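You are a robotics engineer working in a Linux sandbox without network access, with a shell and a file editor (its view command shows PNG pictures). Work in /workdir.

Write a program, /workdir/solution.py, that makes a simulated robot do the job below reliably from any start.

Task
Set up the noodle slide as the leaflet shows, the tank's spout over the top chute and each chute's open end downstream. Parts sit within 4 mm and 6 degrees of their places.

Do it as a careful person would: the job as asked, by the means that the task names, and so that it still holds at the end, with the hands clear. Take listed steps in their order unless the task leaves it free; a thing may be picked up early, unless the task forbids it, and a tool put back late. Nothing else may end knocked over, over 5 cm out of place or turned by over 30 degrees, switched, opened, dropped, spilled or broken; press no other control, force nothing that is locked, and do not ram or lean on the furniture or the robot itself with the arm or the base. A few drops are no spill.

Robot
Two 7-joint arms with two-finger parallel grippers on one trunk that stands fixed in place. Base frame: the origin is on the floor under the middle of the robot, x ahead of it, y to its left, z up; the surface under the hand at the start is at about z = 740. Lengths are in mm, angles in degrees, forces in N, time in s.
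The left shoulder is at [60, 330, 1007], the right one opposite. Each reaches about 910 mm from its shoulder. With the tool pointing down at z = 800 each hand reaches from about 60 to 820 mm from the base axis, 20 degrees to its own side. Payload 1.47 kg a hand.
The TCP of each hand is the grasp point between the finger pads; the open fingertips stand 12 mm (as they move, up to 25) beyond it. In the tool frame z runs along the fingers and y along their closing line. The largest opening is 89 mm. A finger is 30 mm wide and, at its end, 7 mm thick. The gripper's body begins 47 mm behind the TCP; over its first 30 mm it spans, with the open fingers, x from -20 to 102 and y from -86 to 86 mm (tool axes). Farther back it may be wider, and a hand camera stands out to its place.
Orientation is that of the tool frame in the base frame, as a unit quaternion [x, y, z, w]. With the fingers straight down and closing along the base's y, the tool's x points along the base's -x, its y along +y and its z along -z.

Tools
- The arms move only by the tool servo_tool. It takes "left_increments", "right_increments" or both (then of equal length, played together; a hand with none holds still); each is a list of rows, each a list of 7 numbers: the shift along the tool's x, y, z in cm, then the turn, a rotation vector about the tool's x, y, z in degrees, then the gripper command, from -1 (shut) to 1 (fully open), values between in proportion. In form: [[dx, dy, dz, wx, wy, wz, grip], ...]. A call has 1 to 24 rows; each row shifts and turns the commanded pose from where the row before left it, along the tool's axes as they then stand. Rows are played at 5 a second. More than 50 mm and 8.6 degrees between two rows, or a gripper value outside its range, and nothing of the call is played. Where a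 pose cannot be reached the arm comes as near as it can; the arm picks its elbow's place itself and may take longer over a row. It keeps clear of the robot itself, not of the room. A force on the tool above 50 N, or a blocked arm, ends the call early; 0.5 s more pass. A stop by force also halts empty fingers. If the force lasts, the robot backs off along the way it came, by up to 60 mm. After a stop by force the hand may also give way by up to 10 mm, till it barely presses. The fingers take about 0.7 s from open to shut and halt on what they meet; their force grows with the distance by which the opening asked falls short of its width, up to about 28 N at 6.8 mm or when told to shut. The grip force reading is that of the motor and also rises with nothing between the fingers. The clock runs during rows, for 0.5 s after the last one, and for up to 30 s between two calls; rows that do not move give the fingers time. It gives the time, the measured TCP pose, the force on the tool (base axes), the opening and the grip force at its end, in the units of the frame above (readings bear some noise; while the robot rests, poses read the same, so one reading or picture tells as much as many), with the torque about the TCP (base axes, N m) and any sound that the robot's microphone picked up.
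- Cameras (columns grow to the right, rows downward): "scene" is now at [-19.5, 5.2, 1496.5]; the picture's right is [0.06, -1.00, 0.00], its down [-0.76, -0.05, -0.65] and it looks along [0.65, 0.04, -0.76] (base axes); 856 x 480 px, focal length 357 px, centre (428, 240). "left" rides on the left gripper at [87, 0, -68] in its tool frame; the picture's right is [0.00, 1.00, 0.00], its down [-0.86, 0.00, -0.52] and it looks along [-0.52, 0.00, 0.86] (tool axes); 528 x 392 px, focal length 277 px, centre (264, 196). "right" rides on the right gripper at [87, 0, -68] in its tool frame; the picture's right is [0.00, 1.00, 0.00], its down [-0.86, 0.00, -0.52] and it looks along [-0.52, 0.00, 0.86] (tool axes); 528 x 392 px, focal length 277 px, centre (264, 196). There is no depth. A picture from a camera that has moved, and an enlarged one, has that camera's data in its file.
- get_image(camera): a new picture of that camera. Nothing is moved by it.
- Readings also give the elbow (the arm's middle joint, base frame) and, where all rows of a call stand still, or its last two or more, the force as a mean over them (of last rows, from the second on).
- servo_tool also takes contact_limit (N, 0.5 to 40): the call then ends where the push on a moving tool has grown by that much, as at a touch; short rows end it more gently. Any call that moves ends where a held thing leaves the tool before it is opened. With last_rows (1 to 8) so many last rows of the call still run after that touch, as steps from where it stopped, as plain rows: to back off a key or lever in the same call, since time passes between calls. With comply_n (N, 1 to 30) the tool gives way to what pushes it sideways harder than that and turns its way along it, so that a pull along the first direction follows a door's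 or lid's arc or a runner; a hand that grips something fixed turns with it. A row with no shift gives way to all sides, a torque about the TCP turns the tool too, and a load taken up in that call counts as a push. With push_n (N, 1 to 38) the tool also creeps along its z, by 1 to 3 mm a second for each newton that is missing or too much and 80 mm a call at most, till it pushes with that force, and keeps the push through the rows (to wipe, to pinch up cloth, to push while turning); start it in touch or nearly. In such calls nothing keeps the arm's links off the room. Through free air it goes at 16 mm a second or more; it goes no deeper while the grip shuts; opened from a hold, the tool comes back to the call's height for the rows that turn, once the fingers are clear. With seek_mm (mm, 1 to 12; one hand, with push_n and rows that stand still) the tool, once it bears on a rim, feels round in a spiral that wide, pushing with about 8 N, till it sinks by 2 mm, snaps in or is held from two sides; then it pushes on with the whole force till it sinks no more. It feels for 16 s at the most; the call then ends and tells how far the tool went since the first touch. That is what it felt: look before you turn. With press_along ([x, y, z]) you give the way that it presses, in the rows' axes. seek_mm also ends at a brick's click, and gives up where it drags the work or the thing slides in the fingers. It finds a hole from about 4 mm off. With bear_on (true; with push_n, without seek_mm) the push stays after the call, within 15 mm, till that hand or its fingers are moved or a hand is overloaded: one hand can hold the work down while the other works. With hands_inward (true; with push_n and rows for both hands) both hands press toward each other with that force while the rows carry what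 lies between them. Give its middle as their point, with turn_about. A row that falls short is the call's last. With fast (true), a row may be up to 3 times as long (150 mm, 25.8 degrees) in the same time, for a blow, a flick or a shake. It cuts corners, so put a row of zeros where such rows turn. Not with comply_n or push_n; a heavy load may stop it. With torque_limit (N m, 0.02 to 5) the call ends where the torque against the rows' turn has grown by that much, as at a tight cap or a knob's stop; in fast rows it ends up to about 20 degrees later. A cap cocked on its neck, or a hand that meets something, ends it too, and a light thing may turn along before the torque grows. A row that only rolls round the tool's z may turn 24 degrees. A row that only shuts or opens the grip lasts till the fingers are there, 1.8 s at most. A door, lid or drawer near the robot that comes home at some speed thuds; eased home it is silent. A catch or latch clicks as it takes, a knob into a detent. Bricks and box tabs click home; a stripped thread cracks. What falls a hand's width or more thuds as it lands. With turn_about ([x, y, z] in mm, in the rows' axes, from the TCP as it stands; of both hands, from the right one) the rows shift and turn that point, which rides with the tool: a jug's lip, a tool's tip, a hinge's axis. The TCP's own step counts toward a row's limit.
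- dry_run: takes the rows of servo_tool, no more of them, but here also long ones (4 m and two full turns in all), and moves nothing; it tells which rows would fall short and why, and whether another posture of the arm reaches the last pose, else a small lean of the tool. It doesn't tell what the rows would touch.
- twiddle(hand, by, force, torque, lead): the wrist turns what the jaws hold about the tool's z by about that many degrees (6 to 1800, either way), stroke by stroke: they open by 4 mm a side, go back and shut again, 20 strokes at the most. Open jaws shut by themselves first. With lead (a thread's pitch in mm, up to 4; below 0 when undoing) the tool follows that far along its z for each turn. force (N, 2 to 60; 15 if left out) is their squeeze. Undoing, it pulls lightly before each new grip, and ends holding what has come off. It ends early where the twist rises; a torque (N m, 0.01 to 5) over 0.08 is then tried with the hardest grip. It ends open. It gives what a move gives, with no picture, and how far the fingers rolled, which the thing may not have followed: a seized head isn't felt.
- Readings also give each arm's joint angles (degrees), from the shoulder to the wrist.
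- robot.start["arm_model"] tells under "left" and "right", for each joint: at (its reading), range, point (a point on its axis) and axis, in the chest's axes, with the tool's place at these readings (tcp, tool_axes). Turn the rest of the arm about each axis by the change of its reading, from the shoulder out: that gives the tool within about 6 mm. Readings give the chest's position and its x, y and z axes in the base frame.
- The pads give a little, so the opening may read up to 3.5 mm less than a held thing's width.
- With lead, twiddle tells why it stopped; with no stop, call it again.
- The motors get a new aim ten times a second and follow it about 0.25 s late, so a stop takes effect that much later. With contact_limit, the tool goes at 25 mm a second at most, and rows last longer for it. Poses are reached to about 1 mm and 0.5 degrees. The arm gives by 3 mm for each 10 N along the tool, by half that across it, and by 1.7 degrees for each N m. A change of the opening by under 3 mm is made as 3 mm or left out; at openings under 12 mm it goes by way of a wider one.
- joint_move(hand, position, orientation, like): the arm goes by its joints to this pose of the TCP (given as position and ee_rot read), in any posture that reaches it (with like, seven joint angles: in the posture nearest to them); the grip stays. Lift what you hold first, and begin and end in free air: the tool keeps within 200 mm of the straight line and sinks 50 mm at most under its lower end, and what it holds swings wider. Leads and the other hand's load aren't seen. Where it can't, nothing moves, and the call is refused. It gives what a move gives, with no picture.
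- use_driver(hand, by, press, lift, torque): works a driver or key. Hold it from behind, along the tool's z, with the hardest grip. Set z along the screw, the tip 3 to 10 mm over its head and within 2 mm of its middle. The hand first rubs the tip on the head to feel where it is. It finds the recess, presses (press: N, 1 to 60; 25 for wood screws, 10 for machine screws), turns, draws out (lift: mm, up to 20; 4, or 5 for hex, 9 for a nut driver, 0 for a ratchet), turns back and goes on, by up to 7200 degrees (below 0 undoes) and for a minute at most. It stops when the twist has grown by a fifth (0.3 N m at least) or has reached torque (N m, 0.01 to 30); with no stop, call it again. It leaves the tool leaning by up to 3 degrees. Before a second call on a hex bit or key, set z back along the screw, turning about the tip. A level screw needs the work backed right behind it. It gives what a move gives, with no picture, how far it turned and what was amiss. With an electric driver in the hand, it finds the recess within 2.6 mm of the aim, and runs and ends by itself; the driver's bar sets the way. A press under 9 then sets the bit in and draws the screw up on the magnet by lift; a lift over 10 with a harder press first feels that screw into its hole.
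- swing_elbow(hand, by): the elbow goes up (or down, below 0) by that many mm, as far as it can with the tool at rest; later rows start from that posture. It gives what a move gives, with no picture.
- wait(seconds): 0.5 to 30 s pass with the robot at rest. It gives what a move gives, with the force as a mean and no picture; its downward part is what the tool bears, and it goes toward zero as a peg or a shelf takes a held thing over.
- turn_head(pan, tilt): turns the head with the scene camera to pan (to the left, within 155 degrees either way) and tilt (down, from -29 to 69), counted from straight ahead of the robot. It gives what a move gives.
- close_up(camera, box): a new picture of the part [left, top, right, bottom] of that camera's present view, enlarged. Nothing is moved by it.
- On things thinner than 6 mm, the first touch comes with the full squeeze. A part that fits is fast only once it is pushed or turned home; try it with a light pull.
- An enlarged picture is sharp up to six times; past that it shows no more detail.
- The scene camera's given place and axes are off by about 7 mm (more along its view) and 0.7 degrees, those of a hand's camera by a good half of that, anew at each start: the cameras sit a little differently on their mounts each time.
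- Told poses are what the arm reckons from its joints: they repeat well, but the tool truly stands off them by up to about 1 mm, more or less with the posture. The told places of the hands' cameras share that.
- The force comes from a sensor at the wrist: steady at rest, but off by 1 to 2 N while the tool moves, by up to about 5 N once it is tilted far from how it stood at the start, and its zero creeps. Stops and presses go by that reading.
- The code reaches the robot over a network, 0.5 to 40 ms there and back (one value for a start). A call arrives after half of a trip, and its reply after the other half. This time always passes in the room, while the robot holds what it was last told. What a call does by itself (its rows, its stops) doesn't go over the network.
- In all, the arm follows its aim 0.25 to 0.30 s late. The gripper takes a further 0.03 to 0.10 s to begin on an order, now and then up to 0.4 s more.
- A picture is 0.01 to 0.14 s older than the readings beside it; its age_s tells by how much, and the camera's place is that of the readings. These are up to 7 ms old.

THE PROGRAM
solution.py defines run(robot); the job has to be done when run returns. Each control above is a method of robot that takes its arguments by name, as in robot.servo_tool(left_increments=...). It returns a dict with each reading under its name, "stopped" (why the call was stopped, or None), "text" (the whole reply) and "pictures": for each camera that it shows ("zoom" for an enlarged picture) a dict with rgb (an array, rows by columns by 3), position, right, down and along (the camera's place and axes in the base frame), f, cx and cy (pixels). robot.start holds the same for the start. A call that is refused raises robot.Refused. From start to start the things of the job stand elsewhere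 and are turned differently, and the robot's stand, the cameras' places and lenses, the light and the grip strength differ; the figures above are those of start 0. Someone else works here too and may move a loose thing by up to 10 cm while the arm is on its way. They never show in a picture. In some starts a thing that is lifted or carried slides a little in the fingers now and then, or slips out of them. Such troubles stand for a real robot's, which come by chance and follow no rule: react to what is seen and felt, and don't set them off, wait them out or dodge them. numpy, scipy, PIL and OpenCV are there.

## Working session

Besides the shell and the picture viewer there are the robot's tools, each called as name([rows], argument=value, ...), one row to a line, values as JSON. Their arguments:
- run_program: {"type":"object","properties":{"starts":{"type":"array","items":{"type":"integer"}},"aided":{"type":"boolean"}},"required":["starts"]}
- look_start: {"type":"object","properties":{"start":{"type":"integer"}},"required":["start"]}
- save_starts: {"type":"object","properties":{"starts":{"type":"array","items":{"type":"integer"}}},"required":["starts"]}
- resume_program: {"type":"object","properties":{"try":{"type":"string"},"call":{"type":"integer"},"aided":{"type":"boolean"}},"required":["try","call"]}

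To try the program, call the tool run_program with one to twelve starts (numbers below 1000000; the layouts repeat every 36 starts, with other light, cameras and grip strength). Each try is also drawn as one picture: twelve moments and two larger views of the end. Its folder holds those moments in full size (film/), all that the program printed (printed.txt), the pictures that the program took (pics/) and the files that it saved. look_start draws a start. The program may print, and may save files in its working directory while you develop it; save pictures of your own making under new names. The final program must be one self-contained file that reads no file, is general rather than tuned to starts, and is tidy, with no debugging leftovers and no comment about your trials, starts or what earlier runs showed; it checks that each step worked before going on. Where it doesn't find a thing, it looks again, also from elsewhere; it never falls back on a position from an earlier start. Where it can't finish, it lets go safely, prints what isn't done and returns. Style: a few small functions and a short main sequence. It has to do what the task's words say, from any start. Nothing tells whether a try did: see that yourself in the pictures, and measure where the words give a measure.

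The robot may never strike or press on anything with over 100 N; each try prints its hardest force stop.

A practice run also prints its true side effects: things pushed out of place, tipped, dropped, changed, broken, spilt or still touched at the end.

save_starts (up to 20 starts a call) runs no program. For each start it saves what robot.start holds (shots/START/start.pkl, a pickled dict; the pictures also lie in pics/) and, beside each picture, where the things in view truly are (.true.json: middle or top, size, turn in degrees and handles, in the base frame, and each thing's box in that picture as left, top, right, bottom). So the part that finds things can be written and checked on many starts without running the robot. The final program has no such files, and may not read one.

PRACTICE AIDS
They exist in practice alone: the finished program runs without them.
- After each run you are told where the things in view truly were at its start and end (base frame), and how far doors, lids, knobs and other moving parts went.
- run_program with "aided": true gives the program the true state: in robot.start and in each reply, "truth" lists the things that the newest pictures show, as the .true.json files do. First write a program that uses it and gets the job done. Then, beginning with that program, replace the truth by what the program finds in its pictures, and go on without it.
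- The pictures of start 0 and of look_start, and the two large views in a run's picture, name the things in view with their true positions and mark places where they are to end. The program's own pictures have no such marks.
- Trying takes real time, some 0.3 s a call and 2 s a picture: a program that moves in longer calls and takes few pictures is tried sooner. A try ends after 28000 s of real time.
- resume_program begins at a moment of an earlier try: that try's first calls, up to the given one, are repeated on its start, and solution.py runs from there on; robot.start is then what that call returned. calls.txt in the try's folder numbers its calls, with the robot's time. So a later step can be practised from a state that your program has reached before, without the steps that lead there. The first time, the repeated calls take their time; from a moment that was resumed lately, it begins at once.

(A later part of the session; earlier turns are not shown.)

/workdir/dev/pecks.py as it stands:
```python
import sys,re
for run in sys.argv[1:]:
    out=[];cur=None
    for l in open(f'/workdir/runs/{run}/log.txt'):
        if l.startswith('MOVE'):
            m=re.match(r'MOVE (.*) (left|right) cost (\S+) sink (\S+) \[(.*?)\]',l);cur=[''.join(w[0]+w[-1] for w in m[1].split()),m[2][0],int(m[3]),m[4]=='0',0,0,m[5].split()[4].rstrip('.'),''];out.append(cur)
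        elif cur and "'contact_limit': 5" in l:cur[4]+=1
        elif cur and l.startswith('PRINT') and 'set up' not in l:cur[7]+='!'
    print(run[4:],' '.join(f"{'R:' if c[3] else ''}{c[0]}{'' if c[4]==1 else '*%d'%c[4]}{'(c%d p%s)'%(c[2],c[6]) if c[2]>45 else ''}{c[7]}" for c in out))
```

run_program(starts=[16,45,17,41,36,46,55,39], aided=true)

```text
start 16: the program ran to its end; ended at 734 s after 604 calls; force stops 0; side effects: none; picture: runs/016_start16/film.png
truly, at the start (base frame, mm): noodle slide board middle [479.0, 82.0, 754.0], turned -99.0 degrees; short bamboo post middle [672.0, 177.0, 784.0], turned -41.0 degrees; short bamboo post middle [713.0, -301.0, 784.0], turned -123.0 degrees; medium bamboo post middle [594.0, -265.0, 812.0], turned -90.0 degrees; medium bamboo post middle [594.0, -315.0, 812.0], turned -90.0 degrees; long bamboo post middle [646.0, -190.0, 834.0], turned -90.0 degrees; long bamboo post middle [646.0, -240.0, 834.0], turned -90.0 degrees; longest bamboo post middle [646.0, -290.0, 855.0], turned -90.0 degrees; long bamboo chute middle [504.0, 361.0, 766.0], turned 180.0 degrees; short bamboo chute middle [443.0, 576.0, 765.0], turned -109.0 degrees; long bamboo chute middle [510.0, 423.0, 766.0], turned 180.0 degrees; catch pail middle [356.0, -408.0, 762.0], turned -92.0 degrees; woven strainer middle [491.0, -337.0, 760.0], turned -96.0 degrees; dipping cup middle [494.0, -211.0, 765.0], turned 126.0 degrees; dipping cup middle [509.0, -463.0, 765.0], turned -33.0 degrees; bamboo water tank middle [569.0, 518.0, 775.0], turned 176.0 degrees
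truly, at the end (base frame, mm): noodle slide board middle [479.0, 82.0, 754.0], turned -99.0 degrees; short bamboo post middle [422.0, 121.0, 790.0], turned 11.0 degrees; short bamboo post middle [399.0, -17.0, 790.0], turned -87.0 degrees; medium bamboo post middle [440.0, -49.0, 812.0], turned -54.0 degrees; medium bamboo post middle [509.0, -60.0, 812.0], turned 6.0 degrees; long bamboo post middle [527.0, -7.0, 834.0], turned -114.0 degrees; long bamboo post middle [550.0, 130.0, 834.0], turned -54.0 degrees; longest bamboo post middle [563.0, 219.0, 855.0], turned -39.0 degrees; long bamboo chute middle [411.0, 52.0, 850.0], turned 81.0 degrees; short bamboo chute middle [475.0, -55.0, 894.0], turned 171.0 degrees; long bamboo chute middle [539.0, 61.0, 938.0], turned -99.0 degrees; catch pail middle [451.0, 205.0, 786.0], turned -28.0 degrees; woven strainer middle [451.0, 206.0, 803.0], turned -58.0 degrees; dipping cup middle [484.0, 100.0, 789.0], turned 176.0 degrees; dipping cup middle [472.0, 27.0, 789.0], turned 34.0 degrees; bamboo water tank middle [560.0, 202.0, 989.0], turned -99.0 degrees
The noodle slide is set up.

start 45: the program ran to its end; ended at 929 s after 695 calls; force stops 0; side effects: none; picture: runs/016_start45/film.png
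truly, at the start (base frame, mm): noodle slide board middle [666.0, 135.0, 754.0], turned -90.0 degrees; short bamboo post middle [831.0, -179.0, 784.0], turned 2.0 degrees; short bamboo post middle [814.0, -99.0, 784.0], turned 173.0 degrees; medium bamboo post middle [684.0, -216.0, 812.0], turned -90.0 degrees; medium bamboo post middle [684.0, -266.0, 812.0], turned -90.0 degrees; long bamboo post middle [737.0, -141.0, 834.0], turned -90.0 degrees; long bamboo post middle [737.0, -191.0, 834.0], turned -90.0 degrees; longest bamboo post middle [736.0, -241.0, 855.0], turned -90.0 degrees; long bamboo chute middle [650.0, 402.0, 766.0], turned -2.0 degrees; short bamboo chute middle [485.0, 626.0, 765.0], turned 170.0 degrees; long bamboo chute middle [574.0, 486.0, 766.0], turned 178.0 degrees; catch pail middle [582.0, -154.0, 762.0], turned -87.0 degrees; woven strainer middle [712.0, -411.0, 760.0], turned 133.0 degrees; dipping cup middle [472.0, -85.0, 765.0], turned 109.0 degrees; dipping cup middle [525.0, -256.0, 765.0], turned 82.0 degrees; bamboo water tank middle [639.0, 594.0, 775.0], turned 7.0 degrees
truly, at the end (base frame, mm): noodle slide board middle [666.0, 135.0, 754.0], turned -90.0 degrees; short bamboo post middle [604.0, 166.0, 790.0], turned 61.0 degrees; short bamboo post middle [604.0, 25.0, 790.0], turned 158.0 degrees; medium bamboo post middle [648.0, 0.0, 812.0], turned -136.0 degrees; long bamboo post middle [727.0, 55.0, 834.0], turned -136.0 degrees; long bamboo post middle [728.0, 195.0, 834.0], turned -45.0 degrees; longest bamboo post middle [729.0, 284.0, 855.0], turned -16.0 degrees; long bamboo chute middle [728.0, 125.0, 938.0], turned -90.0 degrees; short bamboo chute middle [683.0, -1.0, 894.0], turned 180.0 degrees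; long bamboo chute middle [604.0, 96.0, 850.0], turned 90.0 degrees; catch pail middle [618.0, 253.0, 786.0], turned -103.0 degrees; woven strainer middle [620.0, 252.0, 803.0], turned -168.0 degrees; dipping cup middle [668.0, 154.0, 789.0], turned 139.0 degrees; dipping cup middle [668.0, 80.0, 789.0], turned 127.0 degrees; bamboo water tank middle [729.0, 267.0, 989.0], turned -91.0 degrees; tank lid middle [729.0, 285.0, 1031.0], turned 26.0 degrees
The noodle slide is set up.

start 17: the program ran to its end; ended at 913 s after 716 calls; force stops 0; side effects: none; picture: runs/016_start17/film.png
truly, at the start (base frame, mm): noodle slide board middle [614.0, 160.0, 754.0], turned -91.0 degrees; short bamboo post middle [758.0, 3.0, 784.0], turned -96.0 degrees; short bamboo post middle [478.0, -224.0, 784.0], turned -75.0 degrees; medium bamboo post middle [658.0, -196.0, 812.0], turned -77.0 degrees; medium bamboo post middle [669.0, -245.0, 812.0], turned -77.0 degrees; long bamboo post middle [691.0, -111.0, 834.0], turned -77.0 degrees; long bamboo post middle [703.0, -160.0, 834.0], turned -77.0 degrees; longest bamboo post middle [714.0, -208.0, 855.0], turned -77.0 degrees; long bamboo chute middle [792.0, 468.0, 766.0], turned -1.0 degrees; short bamboo chute middle [499.0, 464.0, 765.0], turned 121.0 degrees; long bamboo chute middle [672.0, 646.0, 766.0], turned -28.0 degrees; catch pail middle [465.0, -122.0, 762.0], turned 83.0 degrees; woven strainer middle [554.0, -392.0, 760.0], turned -20.0 degrees; dipping cup middle [420.0, -291.0, 765.0], turned 180.0 degrees; dipping cup middle [449.0, 69.0, 765.0], turned 167.0 degrees; bamboo water tank middle [458.0, 641.0, 775.0], turned 161.0 degrees
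truly, at the end (base frame, mm): noodle slide board middle [614.0, 160.0, 754.0], turned -91.0 degrees; short bamboo post middle [552.0, 191.0, 790.0], turned -81.0 degrees; short bamboo post middle [551.0, 51.0, 790.0], turned -46.0 degrees; medium bamboo post middle [594.0, 26.0, 812.0], turned -78.0 degrees; medium bamboo post middle [665.0, 24.0, 812.0], turned -138.0 degrees; long bamboo post middle [678.0, 218.0, 834.0], turned -48.0 degrees; long bamboo post middle [675.0, 79.0, 834.0], turned 12.0 degrees; longest bamboo post middle [679.0, 308.0, 855.0], turned -18.0 degrees; long bamboo chute middle [677.0, 148.0, 938.0], turned -91.0 degrees; short bamboo chute middle [630.0, 25.0, 894.0], turned 179.0 degrees; long bamboo chute middle [552.0, 121.0, 850.0], turned 89.0 degrees; catch pail middle [570.0, 278.0, 786.0], turned 127.0 degrees; woven strainer middle [571.0, 278.0, 803.0], turned 39.0 degrees; dipping cup middle [616.0, 105.0, 789.0], turned -122.0 degrees; dipping cup middle [617.0, 177.0, 789.0], turned 180.0 degrees; bamboo water tank middle [678.0, 291.0, 989.0], turned -92.0 degrees
The noodle slide is set up.

start 41: the program ran to its end; ended at 789 s after 642 calls; force stops 0; side effects: none; picture: runs/016_start41/film.png
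truly, at the start (base frame, mm): noodle slide board middle [560.0, 146.0, 754.0], turned -96.0 degrees; short bamboo post middle [573.0, -357.0, 784.0], turned 174.0 degrees; short bamboo post middle [650.0, -370.0, 784.0], turned 78.0 degrees; medium bamboo post middle [634.0, -197.0, 812.0], turned -91.0 degrees; medium bamboo post middle [633.0, -247.0, 812.0], turned -91.0 degrees; long bamboo post middle [687.0, -123.0, 834.0], turned -91.0 degrees; long bamboo post middle [686.0, -173.0, 834.0], turned -91.0 degrees; longest bamboo post middle [685.0, -223.0, 855.0], turned -91.0 degrees; long bamboo chute middle [514.0, 402.0, 766.0], turned -172.0 degrees; short bamboo chute middle [347.0, 435.0, 765.0], turned 92.0 degrees; long bamboo chute middle [702.0, 533.0, 766.0], turned 169.0 degrees; catch pail middle [507.0, -178.0, 762.0], turned -83.0 degrees; woven strainer middle [482.0, -357.0, 760.0], turned 98.0 degrees; dipping cup middle [366.0, 76.0, 765.0], turned -81.0 degrees; dipping cup middle [370.0, -74.0, 765.0], turned -39.0 degrees; bamboo water tank middle [457.0, 521.0, 775.0], turned 170.0 degrees
truly, at the end (base frame, mm): noodle slide board middle [560.0, 146.0, 754.0], turned -96.0 degrees; short bamboo post middle [487.0, 42.0, 790.0], turned -148.0 degrees; short bamboo post middle [501.0, 182.0, 790.0], turned 118.0 degrees; medium bamboo post middle [529.0, 14.0, 812.0], turned -97.0 degrees; medium bamboo post middle [598.0, 5.0, 812.0], turned -127.0 degrees; long bamboo post middle [614.0, 59.0, 834.0], turned -112.0 degrees; long bamboo post middle [629.0, 199.0, 834.0], turned 23.0 degrees; longest bamboo post middle [638.0, 288.0, 855.0], turned -7.0 degrees; long bamboo chute middle [493.0, 112.0, 850.0], turned 84.0 degrees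; short bamboo chute middle [563.0, 9.0, 894.0], turned 174.0 degrees; long bamboo chute middle [622.0, 128.0, 938.0], turned -96.0 degrees; catch pail middle [525.0, 268.0, 786.0], turned -74.0 degrees; woven strainer middle [526.0, 268.0, 803.0], turned 153.0 degrees; dipping cup middle [565.0, 163.0, 789.0], turned -57.0 degrees; dipping cup middle [557.0, 90.0, 789.0], turned -30.0 degrees; bamboo water tank middle [636.0, 270.0, 989.0], turned -97.0 degrees
the medium post is not where it was
The noodle slide is set up.

start 36: the program ran to its end; ended at 899 s after 733 calls; force stops 0; side effects: none; picture: runs/016_start36/film.png
truly, at the start (base frame, mm): noodle slide board middle [580.0, 82.0, 754.0], turned -82.0 degrees; short bamboo post middle [706.0, -416.0, 784.0], turned 63.0 degrees; short bamboo post middle [751.0, -139.0, 784.0], turned 142.0 degrees; medium bamboo post middle [635.0, -306.0, 812.0], turned -95.0 degrees; medium bamboo post middle [631.0, -356.0, 812.0], turned -95.0 degrees; long bamboo post middle [693.0, -236.0, 834.0], turned -95.0 degrees; long bamboo post middle [689.0, -286.0, 834.0], turned -95.0 degrees; longest bamboo post middle [685.0, -336.0, 855.0], turned -95.0 degrees; long bamboo chute middle [778.0, 443.0, 766.0], turned -77.0 degrees; short bamboo chute middle [536.0, 504.0, 765.0], turned -94.0 degrees; long bamboo chute middle [447.0, 436.0, 766.0], turned 88.0 degrees; catch pail middle [539.0, -235.0, 762.0], turned -89.0 degrees; woven strainer middle [528.0, -423.0, 760.0], turned 7.0 degrees; dipping cup middle [437.0, -181.0, 765.0], turned 80.0 degrees; dipping cup middle [425.0, -284.0, 765.0], turned 149.0 degrees; bamboo water tank middle [643.0, 546.0, 775.0], turned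 40.0 degrees
truly, at the end (base frame, mm): noodle slide board middle [580.0, 82.0, 754.0], turned -82.0 degrees; short bamboo post middle [534.0, -36.0, 790.0], turned 116.0 degrees; short bamboo post middle [514.0, 102.0, 790.0], turned -180.0 degrees; medium bamboo post middle [582.0, -54.0, 812.0], turned -86.0 degrees; medium bamboo post middle [652.0, -44.0, 812.0], turned -147.0 degrees; long bamboo post middle [653.0, 12.0, 834.0], turned -124.0 degrees; long bamboo post middle [633.0, 150.0, 834.0], turned 19.0 degrees; longest bamboo post middle [620.0, 240.0, 855.0], turned -12.0 degrees; long bamboo chute middle [643.0, 80.0, 938.0], turned -81.0 degrees; short bamboo chute middle [616.0, -49.0, 894.0], turned -171.0 degrees; long bamboo chute middle [524.0, 33.0, 850.0], turned 98.0 degrees; catch pail middle [516.0, 192.0, 786.0], turned -51.0 degrees; woven strainer middle [516.0, 193.0, 803.0], turned 134.0 degrees; dipping cup middle [590.0, 28.0, 789.0], turned 104.0 degrees; dipping cup middle [578.0, 101.0, 789.0], turned -142.0 degrees; bamboo water tank middle [621.0, 223.0, 989.0], turned -82.0 degrees
the pail is not where it was
stopped in row 4 (left hand): the held thing left the tool; the commanded pose is now the measured one
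The noodle slide is set up.

start 46: the program ran to its end; ended at 801 s after 636 calls; force stops 0; side effects: none; picture: runs/016_start46/film.png
truly, at the start (base frame, mm): noodle slide board middle [433.0, 237.0, 754.0], turned -95.0 degrees; short bamboo post middle [599.0, 336.0, 784.0], turned -130.0 degrees; short bamboo post middle [653.0, 206.0, 784.0], turned -159.0 degrees; medium bamboo post middle [567.0, -168.0, 812.0], turned -75.0 degrees; medium bamboo post middle [580.0, -216.0, 812.0], turned -75.0 degrees; long bamboo post middle [598.0, -82.0, 834.0], turned -75.0 degrees; long bamboo post middle [611.0, -130.0, 834.0], turned -75.0 degrees; longest bamboo post middle [624.0, -178.0, 855.0], turned -75.0 degrees; long bamboo chute middle [722.0, 483.0, 766.0], turned 88.0 degrees; short bamboo chute middle [402.0, 590.0, 765.0], turned -179.0 degrees; long bamboo chute middle [419.0, 521.0, 766.0], turned 3.0 degrees; catch pail middle [438.0, -64.0, 762.0], turned -98.0 degrees; woven strainer middle [377.0, -357.0, 760.0], turned 80.0 degrees; dipping cup middle [337.0, -180.0, 765.0], turned 173.0 degrees; dipping cup middle [325.0, -37.0, 765.0], turned -40.0 degrees; bamboo water tank middle [460.0, 713.0, 775.0], turned 26.0 degrees
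truly, at the end (base frame, mm): noodle slide board middle [433.0, 237.0, 754.0], turned -95.0 degrees; short bamboo post middle [362.0, 132.0, 790.0], turned -164.0 degrees; short bamboo post middle [374.0, 272.0, 790.0], turned 107.0 degrees; medium bamboo post middle [404.0, 103.0, 812.0], turned -35.0 degrees; medium bamboo post middle [474.0, 98.0, 812.0], turned 10.0 degrees; long bamboo post middle [500.0, 291.0, 834.0], turned -34.0 degrees; long bamboo post middle [489.0, 152.0, 834.0], turned -34.0 degrees; longest bamboo post middle [507.0, 381.0, 855.0], turned -20.0 degrees; long bamboo chute middle [368.0, 202.0, 850.0], turned 85.0 degrees; short bamboo chute middle [439.0, 100.0, 894.0], turned 175.0 degrees; long bamboo chute middle [495.0, 222.0, 938.0], turned -95.0 degrees; catch pail middle [395.0, 359.0, 786.0], turned -11.0 degrees; woven strainer middle [395.0, 358.0, 803.0], turned 133.0 degrees; dipping cup middle [431.0, 182.0, 789.0], turned -162.0 degrees; dipping cup middle [437.0, 255.0, 789.0], turned 0.0 degrees; bamboo water tank middle [505.0, 363.0, 989.0], turned -95.0 degrees
stopped in row 8 (left hand): the force on the tool changed by as much as was asked; the commanded pose now lies on the row's line, as far along as the tool got
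The noodle slide is set up.

start 55: the program ran to its end; ended at 940 s after 755 calls; force stops 0; side effects: none; picture: runs/016_start55/film.png
truly, at the start (base frame, mm): noodle slide board middle [582.0, 177.0, 754.0], turned -88.0 degrees; short bamboo post middle [478.0, -189.0, 784.0], turned 173.0 degrees; short bamboo post middle [892.0, -180.0, 784.0], turned 89.0 degrees; medium bamboo post middle [651.0, -162.0, 812.0], turned -89.0 degrees; medium bamboo post middle [652.0, -212.0, 812.0], turned -89.0 degrees; long bamboo post middle [702.0, -86.0, 834.0], turned -89.0 degrees; long bamboo post middle [703.0, -136.0, 834.0], turned -89.0 degrees; longest bamboo post middle [703.0, -186.0, 855.0], turned -89.0 degrees; long bamboo chute middle [634.0, 505.0, 766.0], turned 176.0 degrees; short bamboo chute middle [572.0, 654.0, 765.0], turned 80.0 degrees; long bamboo chute middle [465.0, 659.0, 766.0], turned 90.0 degrees; catch pail middle [516.0, -102.0, 762.0], turned -90.0 degrees; woven strainer middle [578.0, -332.0, 760.0], turned -107.0 degrees; dipping cup middle [414.0, 34.0, 765.0], turned -101.0 degrees; dipping cup middle [411.0, -155.0, 765.0], turned 54.0 degrees; bamboo water tank middle [720.0, 605.0, 775.0], turned 7.0 degrees
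truly, at the end (base frame, mm): noodle slide board middle [582.0, 177.0, 754.0], turned -88.0 degrees; short bamboo post middle [524.0, 64.0, 790.0], turned -169.0 degrees; short bamboo post middle [518.0, 204.0, 790.0], turned -148.0 degrees; medium bamboo post middle [570.0, 40.0, 812.0], turned -87.0 degrees; medium bamboo post middle [640.0, 43.0, 812.0], turned -132.0 degrees; long bamboo post middle [642.0, 238.0, 834.0], turned -42.0 degrees; long bamboo post middle [647.0, 99.0, 834.0], turned 3.0 degrees; longest bamboo post middle [639.0, 329.0, 855.0], turned -12.0 degrees; long bamboo chute middle [522.0, 133.0, 850.0], turned 92.0 degrees; short bamboo chute middle [606.0, 41.0, 894.0], turned -178.0 degrees; long bamboo chute middle [645.0, 168.0, 938.0], turned -88.0 degrees; catch pail middle [531.0, 293.0, 786.0], turned -57.0 degrees; woven strainer middle [531.0, 293.0, 803.0], turned -47.0 degrees; dipping cup middle [584.0, 194.0, 789.0], turned -68.0 degrees; dipping cup middle [587.0, 122.0, 789.0], turned 86.0 degrees; bamboo water tank middle [640.0, 311.0, 989.0], turned -87.0 degrees
The noodle slide is set up.

start 39: the program ran to its end; ended at 870 s after 702 calls; force stops 0; side effects: none; picture: runs/016_start39/film.png
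truly, at the start (base frame, mm): noodle slide board middle [529.0, 124.0, 754.0], turned -91.0 degrees; short bamboo post middle [429.0, -379.0, 784.0], turned -155.0 degrees; short bamboo post middle [379.0, -12.0, 784.0], turned 159.0 degrees; medium bamboo post middle [642.0, -254.0, 812.0], turned -82.0 degrees; medium bamboo post middle [649.0, -304.0, 812.0], turned -82.0 degrees; long bamboo post middle [684.0, -173.0, 834.0], turned -82.0 degrees; long bamboo post middle [690.0, -222.0, 834.0], turned -82.0 degrees; longest bamboo post middle [697.0, -272.0, 855.0], turned -82.0 degrees; long bamboo chute middle [511.0, 398.0, 766.0], turned -174.0 degrees; short bamboo chute middle [411.0, 640.0, 765.0], turned 42.0 degrees; long bamboo chute middle [498.0, 486.0, 766.0], turned 180.0 degrees; catch pail middle [526.0, -145.0, 762.0], turned -94.0 degrees; woven strainer middle [473.0, -282.0, 760.0], turned 12.0 degrees; dipping cup middle [363.0, -107.0, 765.0], turned 120.0 degrees; dipping cup middle [350.0, -234.0, 765.0], turned 86.0 degrees; bamboo water tank middle [659.0, 575.0, 775.0], turned -48.0 degrees
truly, at the end (base frame, mm): noodle slide board middle [529.0, 124.0, 754.0], turned -91.0 degrees; short bamboo post middle [466.0, 14.0, 790.0], turned -110.0 degrees; short bamboo post middle [467.0, 155.0, 790.0], turned 144.0 degrees; medium bamboo post middle [511.0, -10.0, 812.0], turned -83.0 degrees; medium bamboo post middle [581.0, -11.0, 812.0], turned -142.0 degrees; long bamboo post middle [592.0, 183.0, 834.0], turned -56.0 degrees; long bamboo post middle [590.0, 44.0, 834.0], turned -127.0 degrees; longest bamboo post middle [593.0, 274.0, 855.0], turned -22.0 degrees; long bamboo chute middle [467.0, 84.0, 850.0], turned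 89.0 degrees; short bamboo chute middle [546.0, -12.0, 894.0], turned 179.0 degrees; long bamboo chute middle [591.0, 113.0, 938.0], turned -90.0 degrees; catch pail middle [483.0, 242.0, 786.0], turned -48.0 degrees; woven strainer middle [483.0, 243.0, 803.0], turned 69.0 degrees; dipping cup middle [532.0, 68.0, 789.0], turned -176.0 degrees; dipping cup middle [533.0, 143.0, 789.0], turned 148.0 degrees; bamboo water tank middle [593.0, 257.0, 989.0], turned -91.0 degrees
the cup is not where it was
The noodle slide is set up.
```

```bash
cd /workdir/dev; cat mk.sh; wc -l p*.py; python3 pecks.py 016_start16 016_start45 016_start17 016_start41 016_start36 016_start46 016_start55 016_start39 2>&1 | tail -40
```

```text
cd /workdir/dev; cat p[0-9]_*.py $1 > ../solution.py; python3 -c "
import os;os.chdir('/tmp');exec(open('/workdir/solution.py').read())"
  360 p1_shapes.py
  269 p2_vision.py
  223 p3_arm.py
  124 p4_plan.py
  237 p5_bench.py
  256 p6_job.py
    9 pecks.py
 1478 total
start16 pl sr cp cp stpt stpt ltpt mmpt mmpt lgpt lgpt lgce(c55 p-0) stce lgce tk ld
start45 pl sr cp cp mmpt mmpt lgpt(c46 p25) stpt R:ltpt ltpt R:lgpt lgpt stpt(c46 p25) lgce stce lgce tk ld(c58 p25)
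start17 pl sr cp cp stpt mmpt mmpt lgpt lgpt stpt*3 R:ltpt ltpt lgce stce lgce tk R:ld(c86 p-0) ld(c56 p12)
start41 pl sr cp cp stpt mmpt mmpt*0! stpt mmpt lgpt lgpt R:ltpt ltpt lgce stce lgce tk ld(c50 p-0)
start36 pl*0! pl sr cp cp stpt mmpt mmpt lgpt lgpt stpt R:ltpt ltpt lgce stce lgce tk*0! tk R:ld(c50 p-0) ld
start46 pl*0! pl sr cp cp stpt ltpt mmpt mmpt lgpt lgpt stpt lgce stce lgce tk ld
start55 pl sr sr cp cp stpt mmpt mmpt lgpt lgpt R:ltpt ltpt R:stpt(c85 p38) stpt lgce stce lgce tk R:ld(c49 p-0) ld
start39 pl sr cp cp*0! cp stpt stpt mmpt mmpt lgpt lgpt R:ltpt ltpt lgce stce lgce tk R:ld(c46 p-0) ld
```

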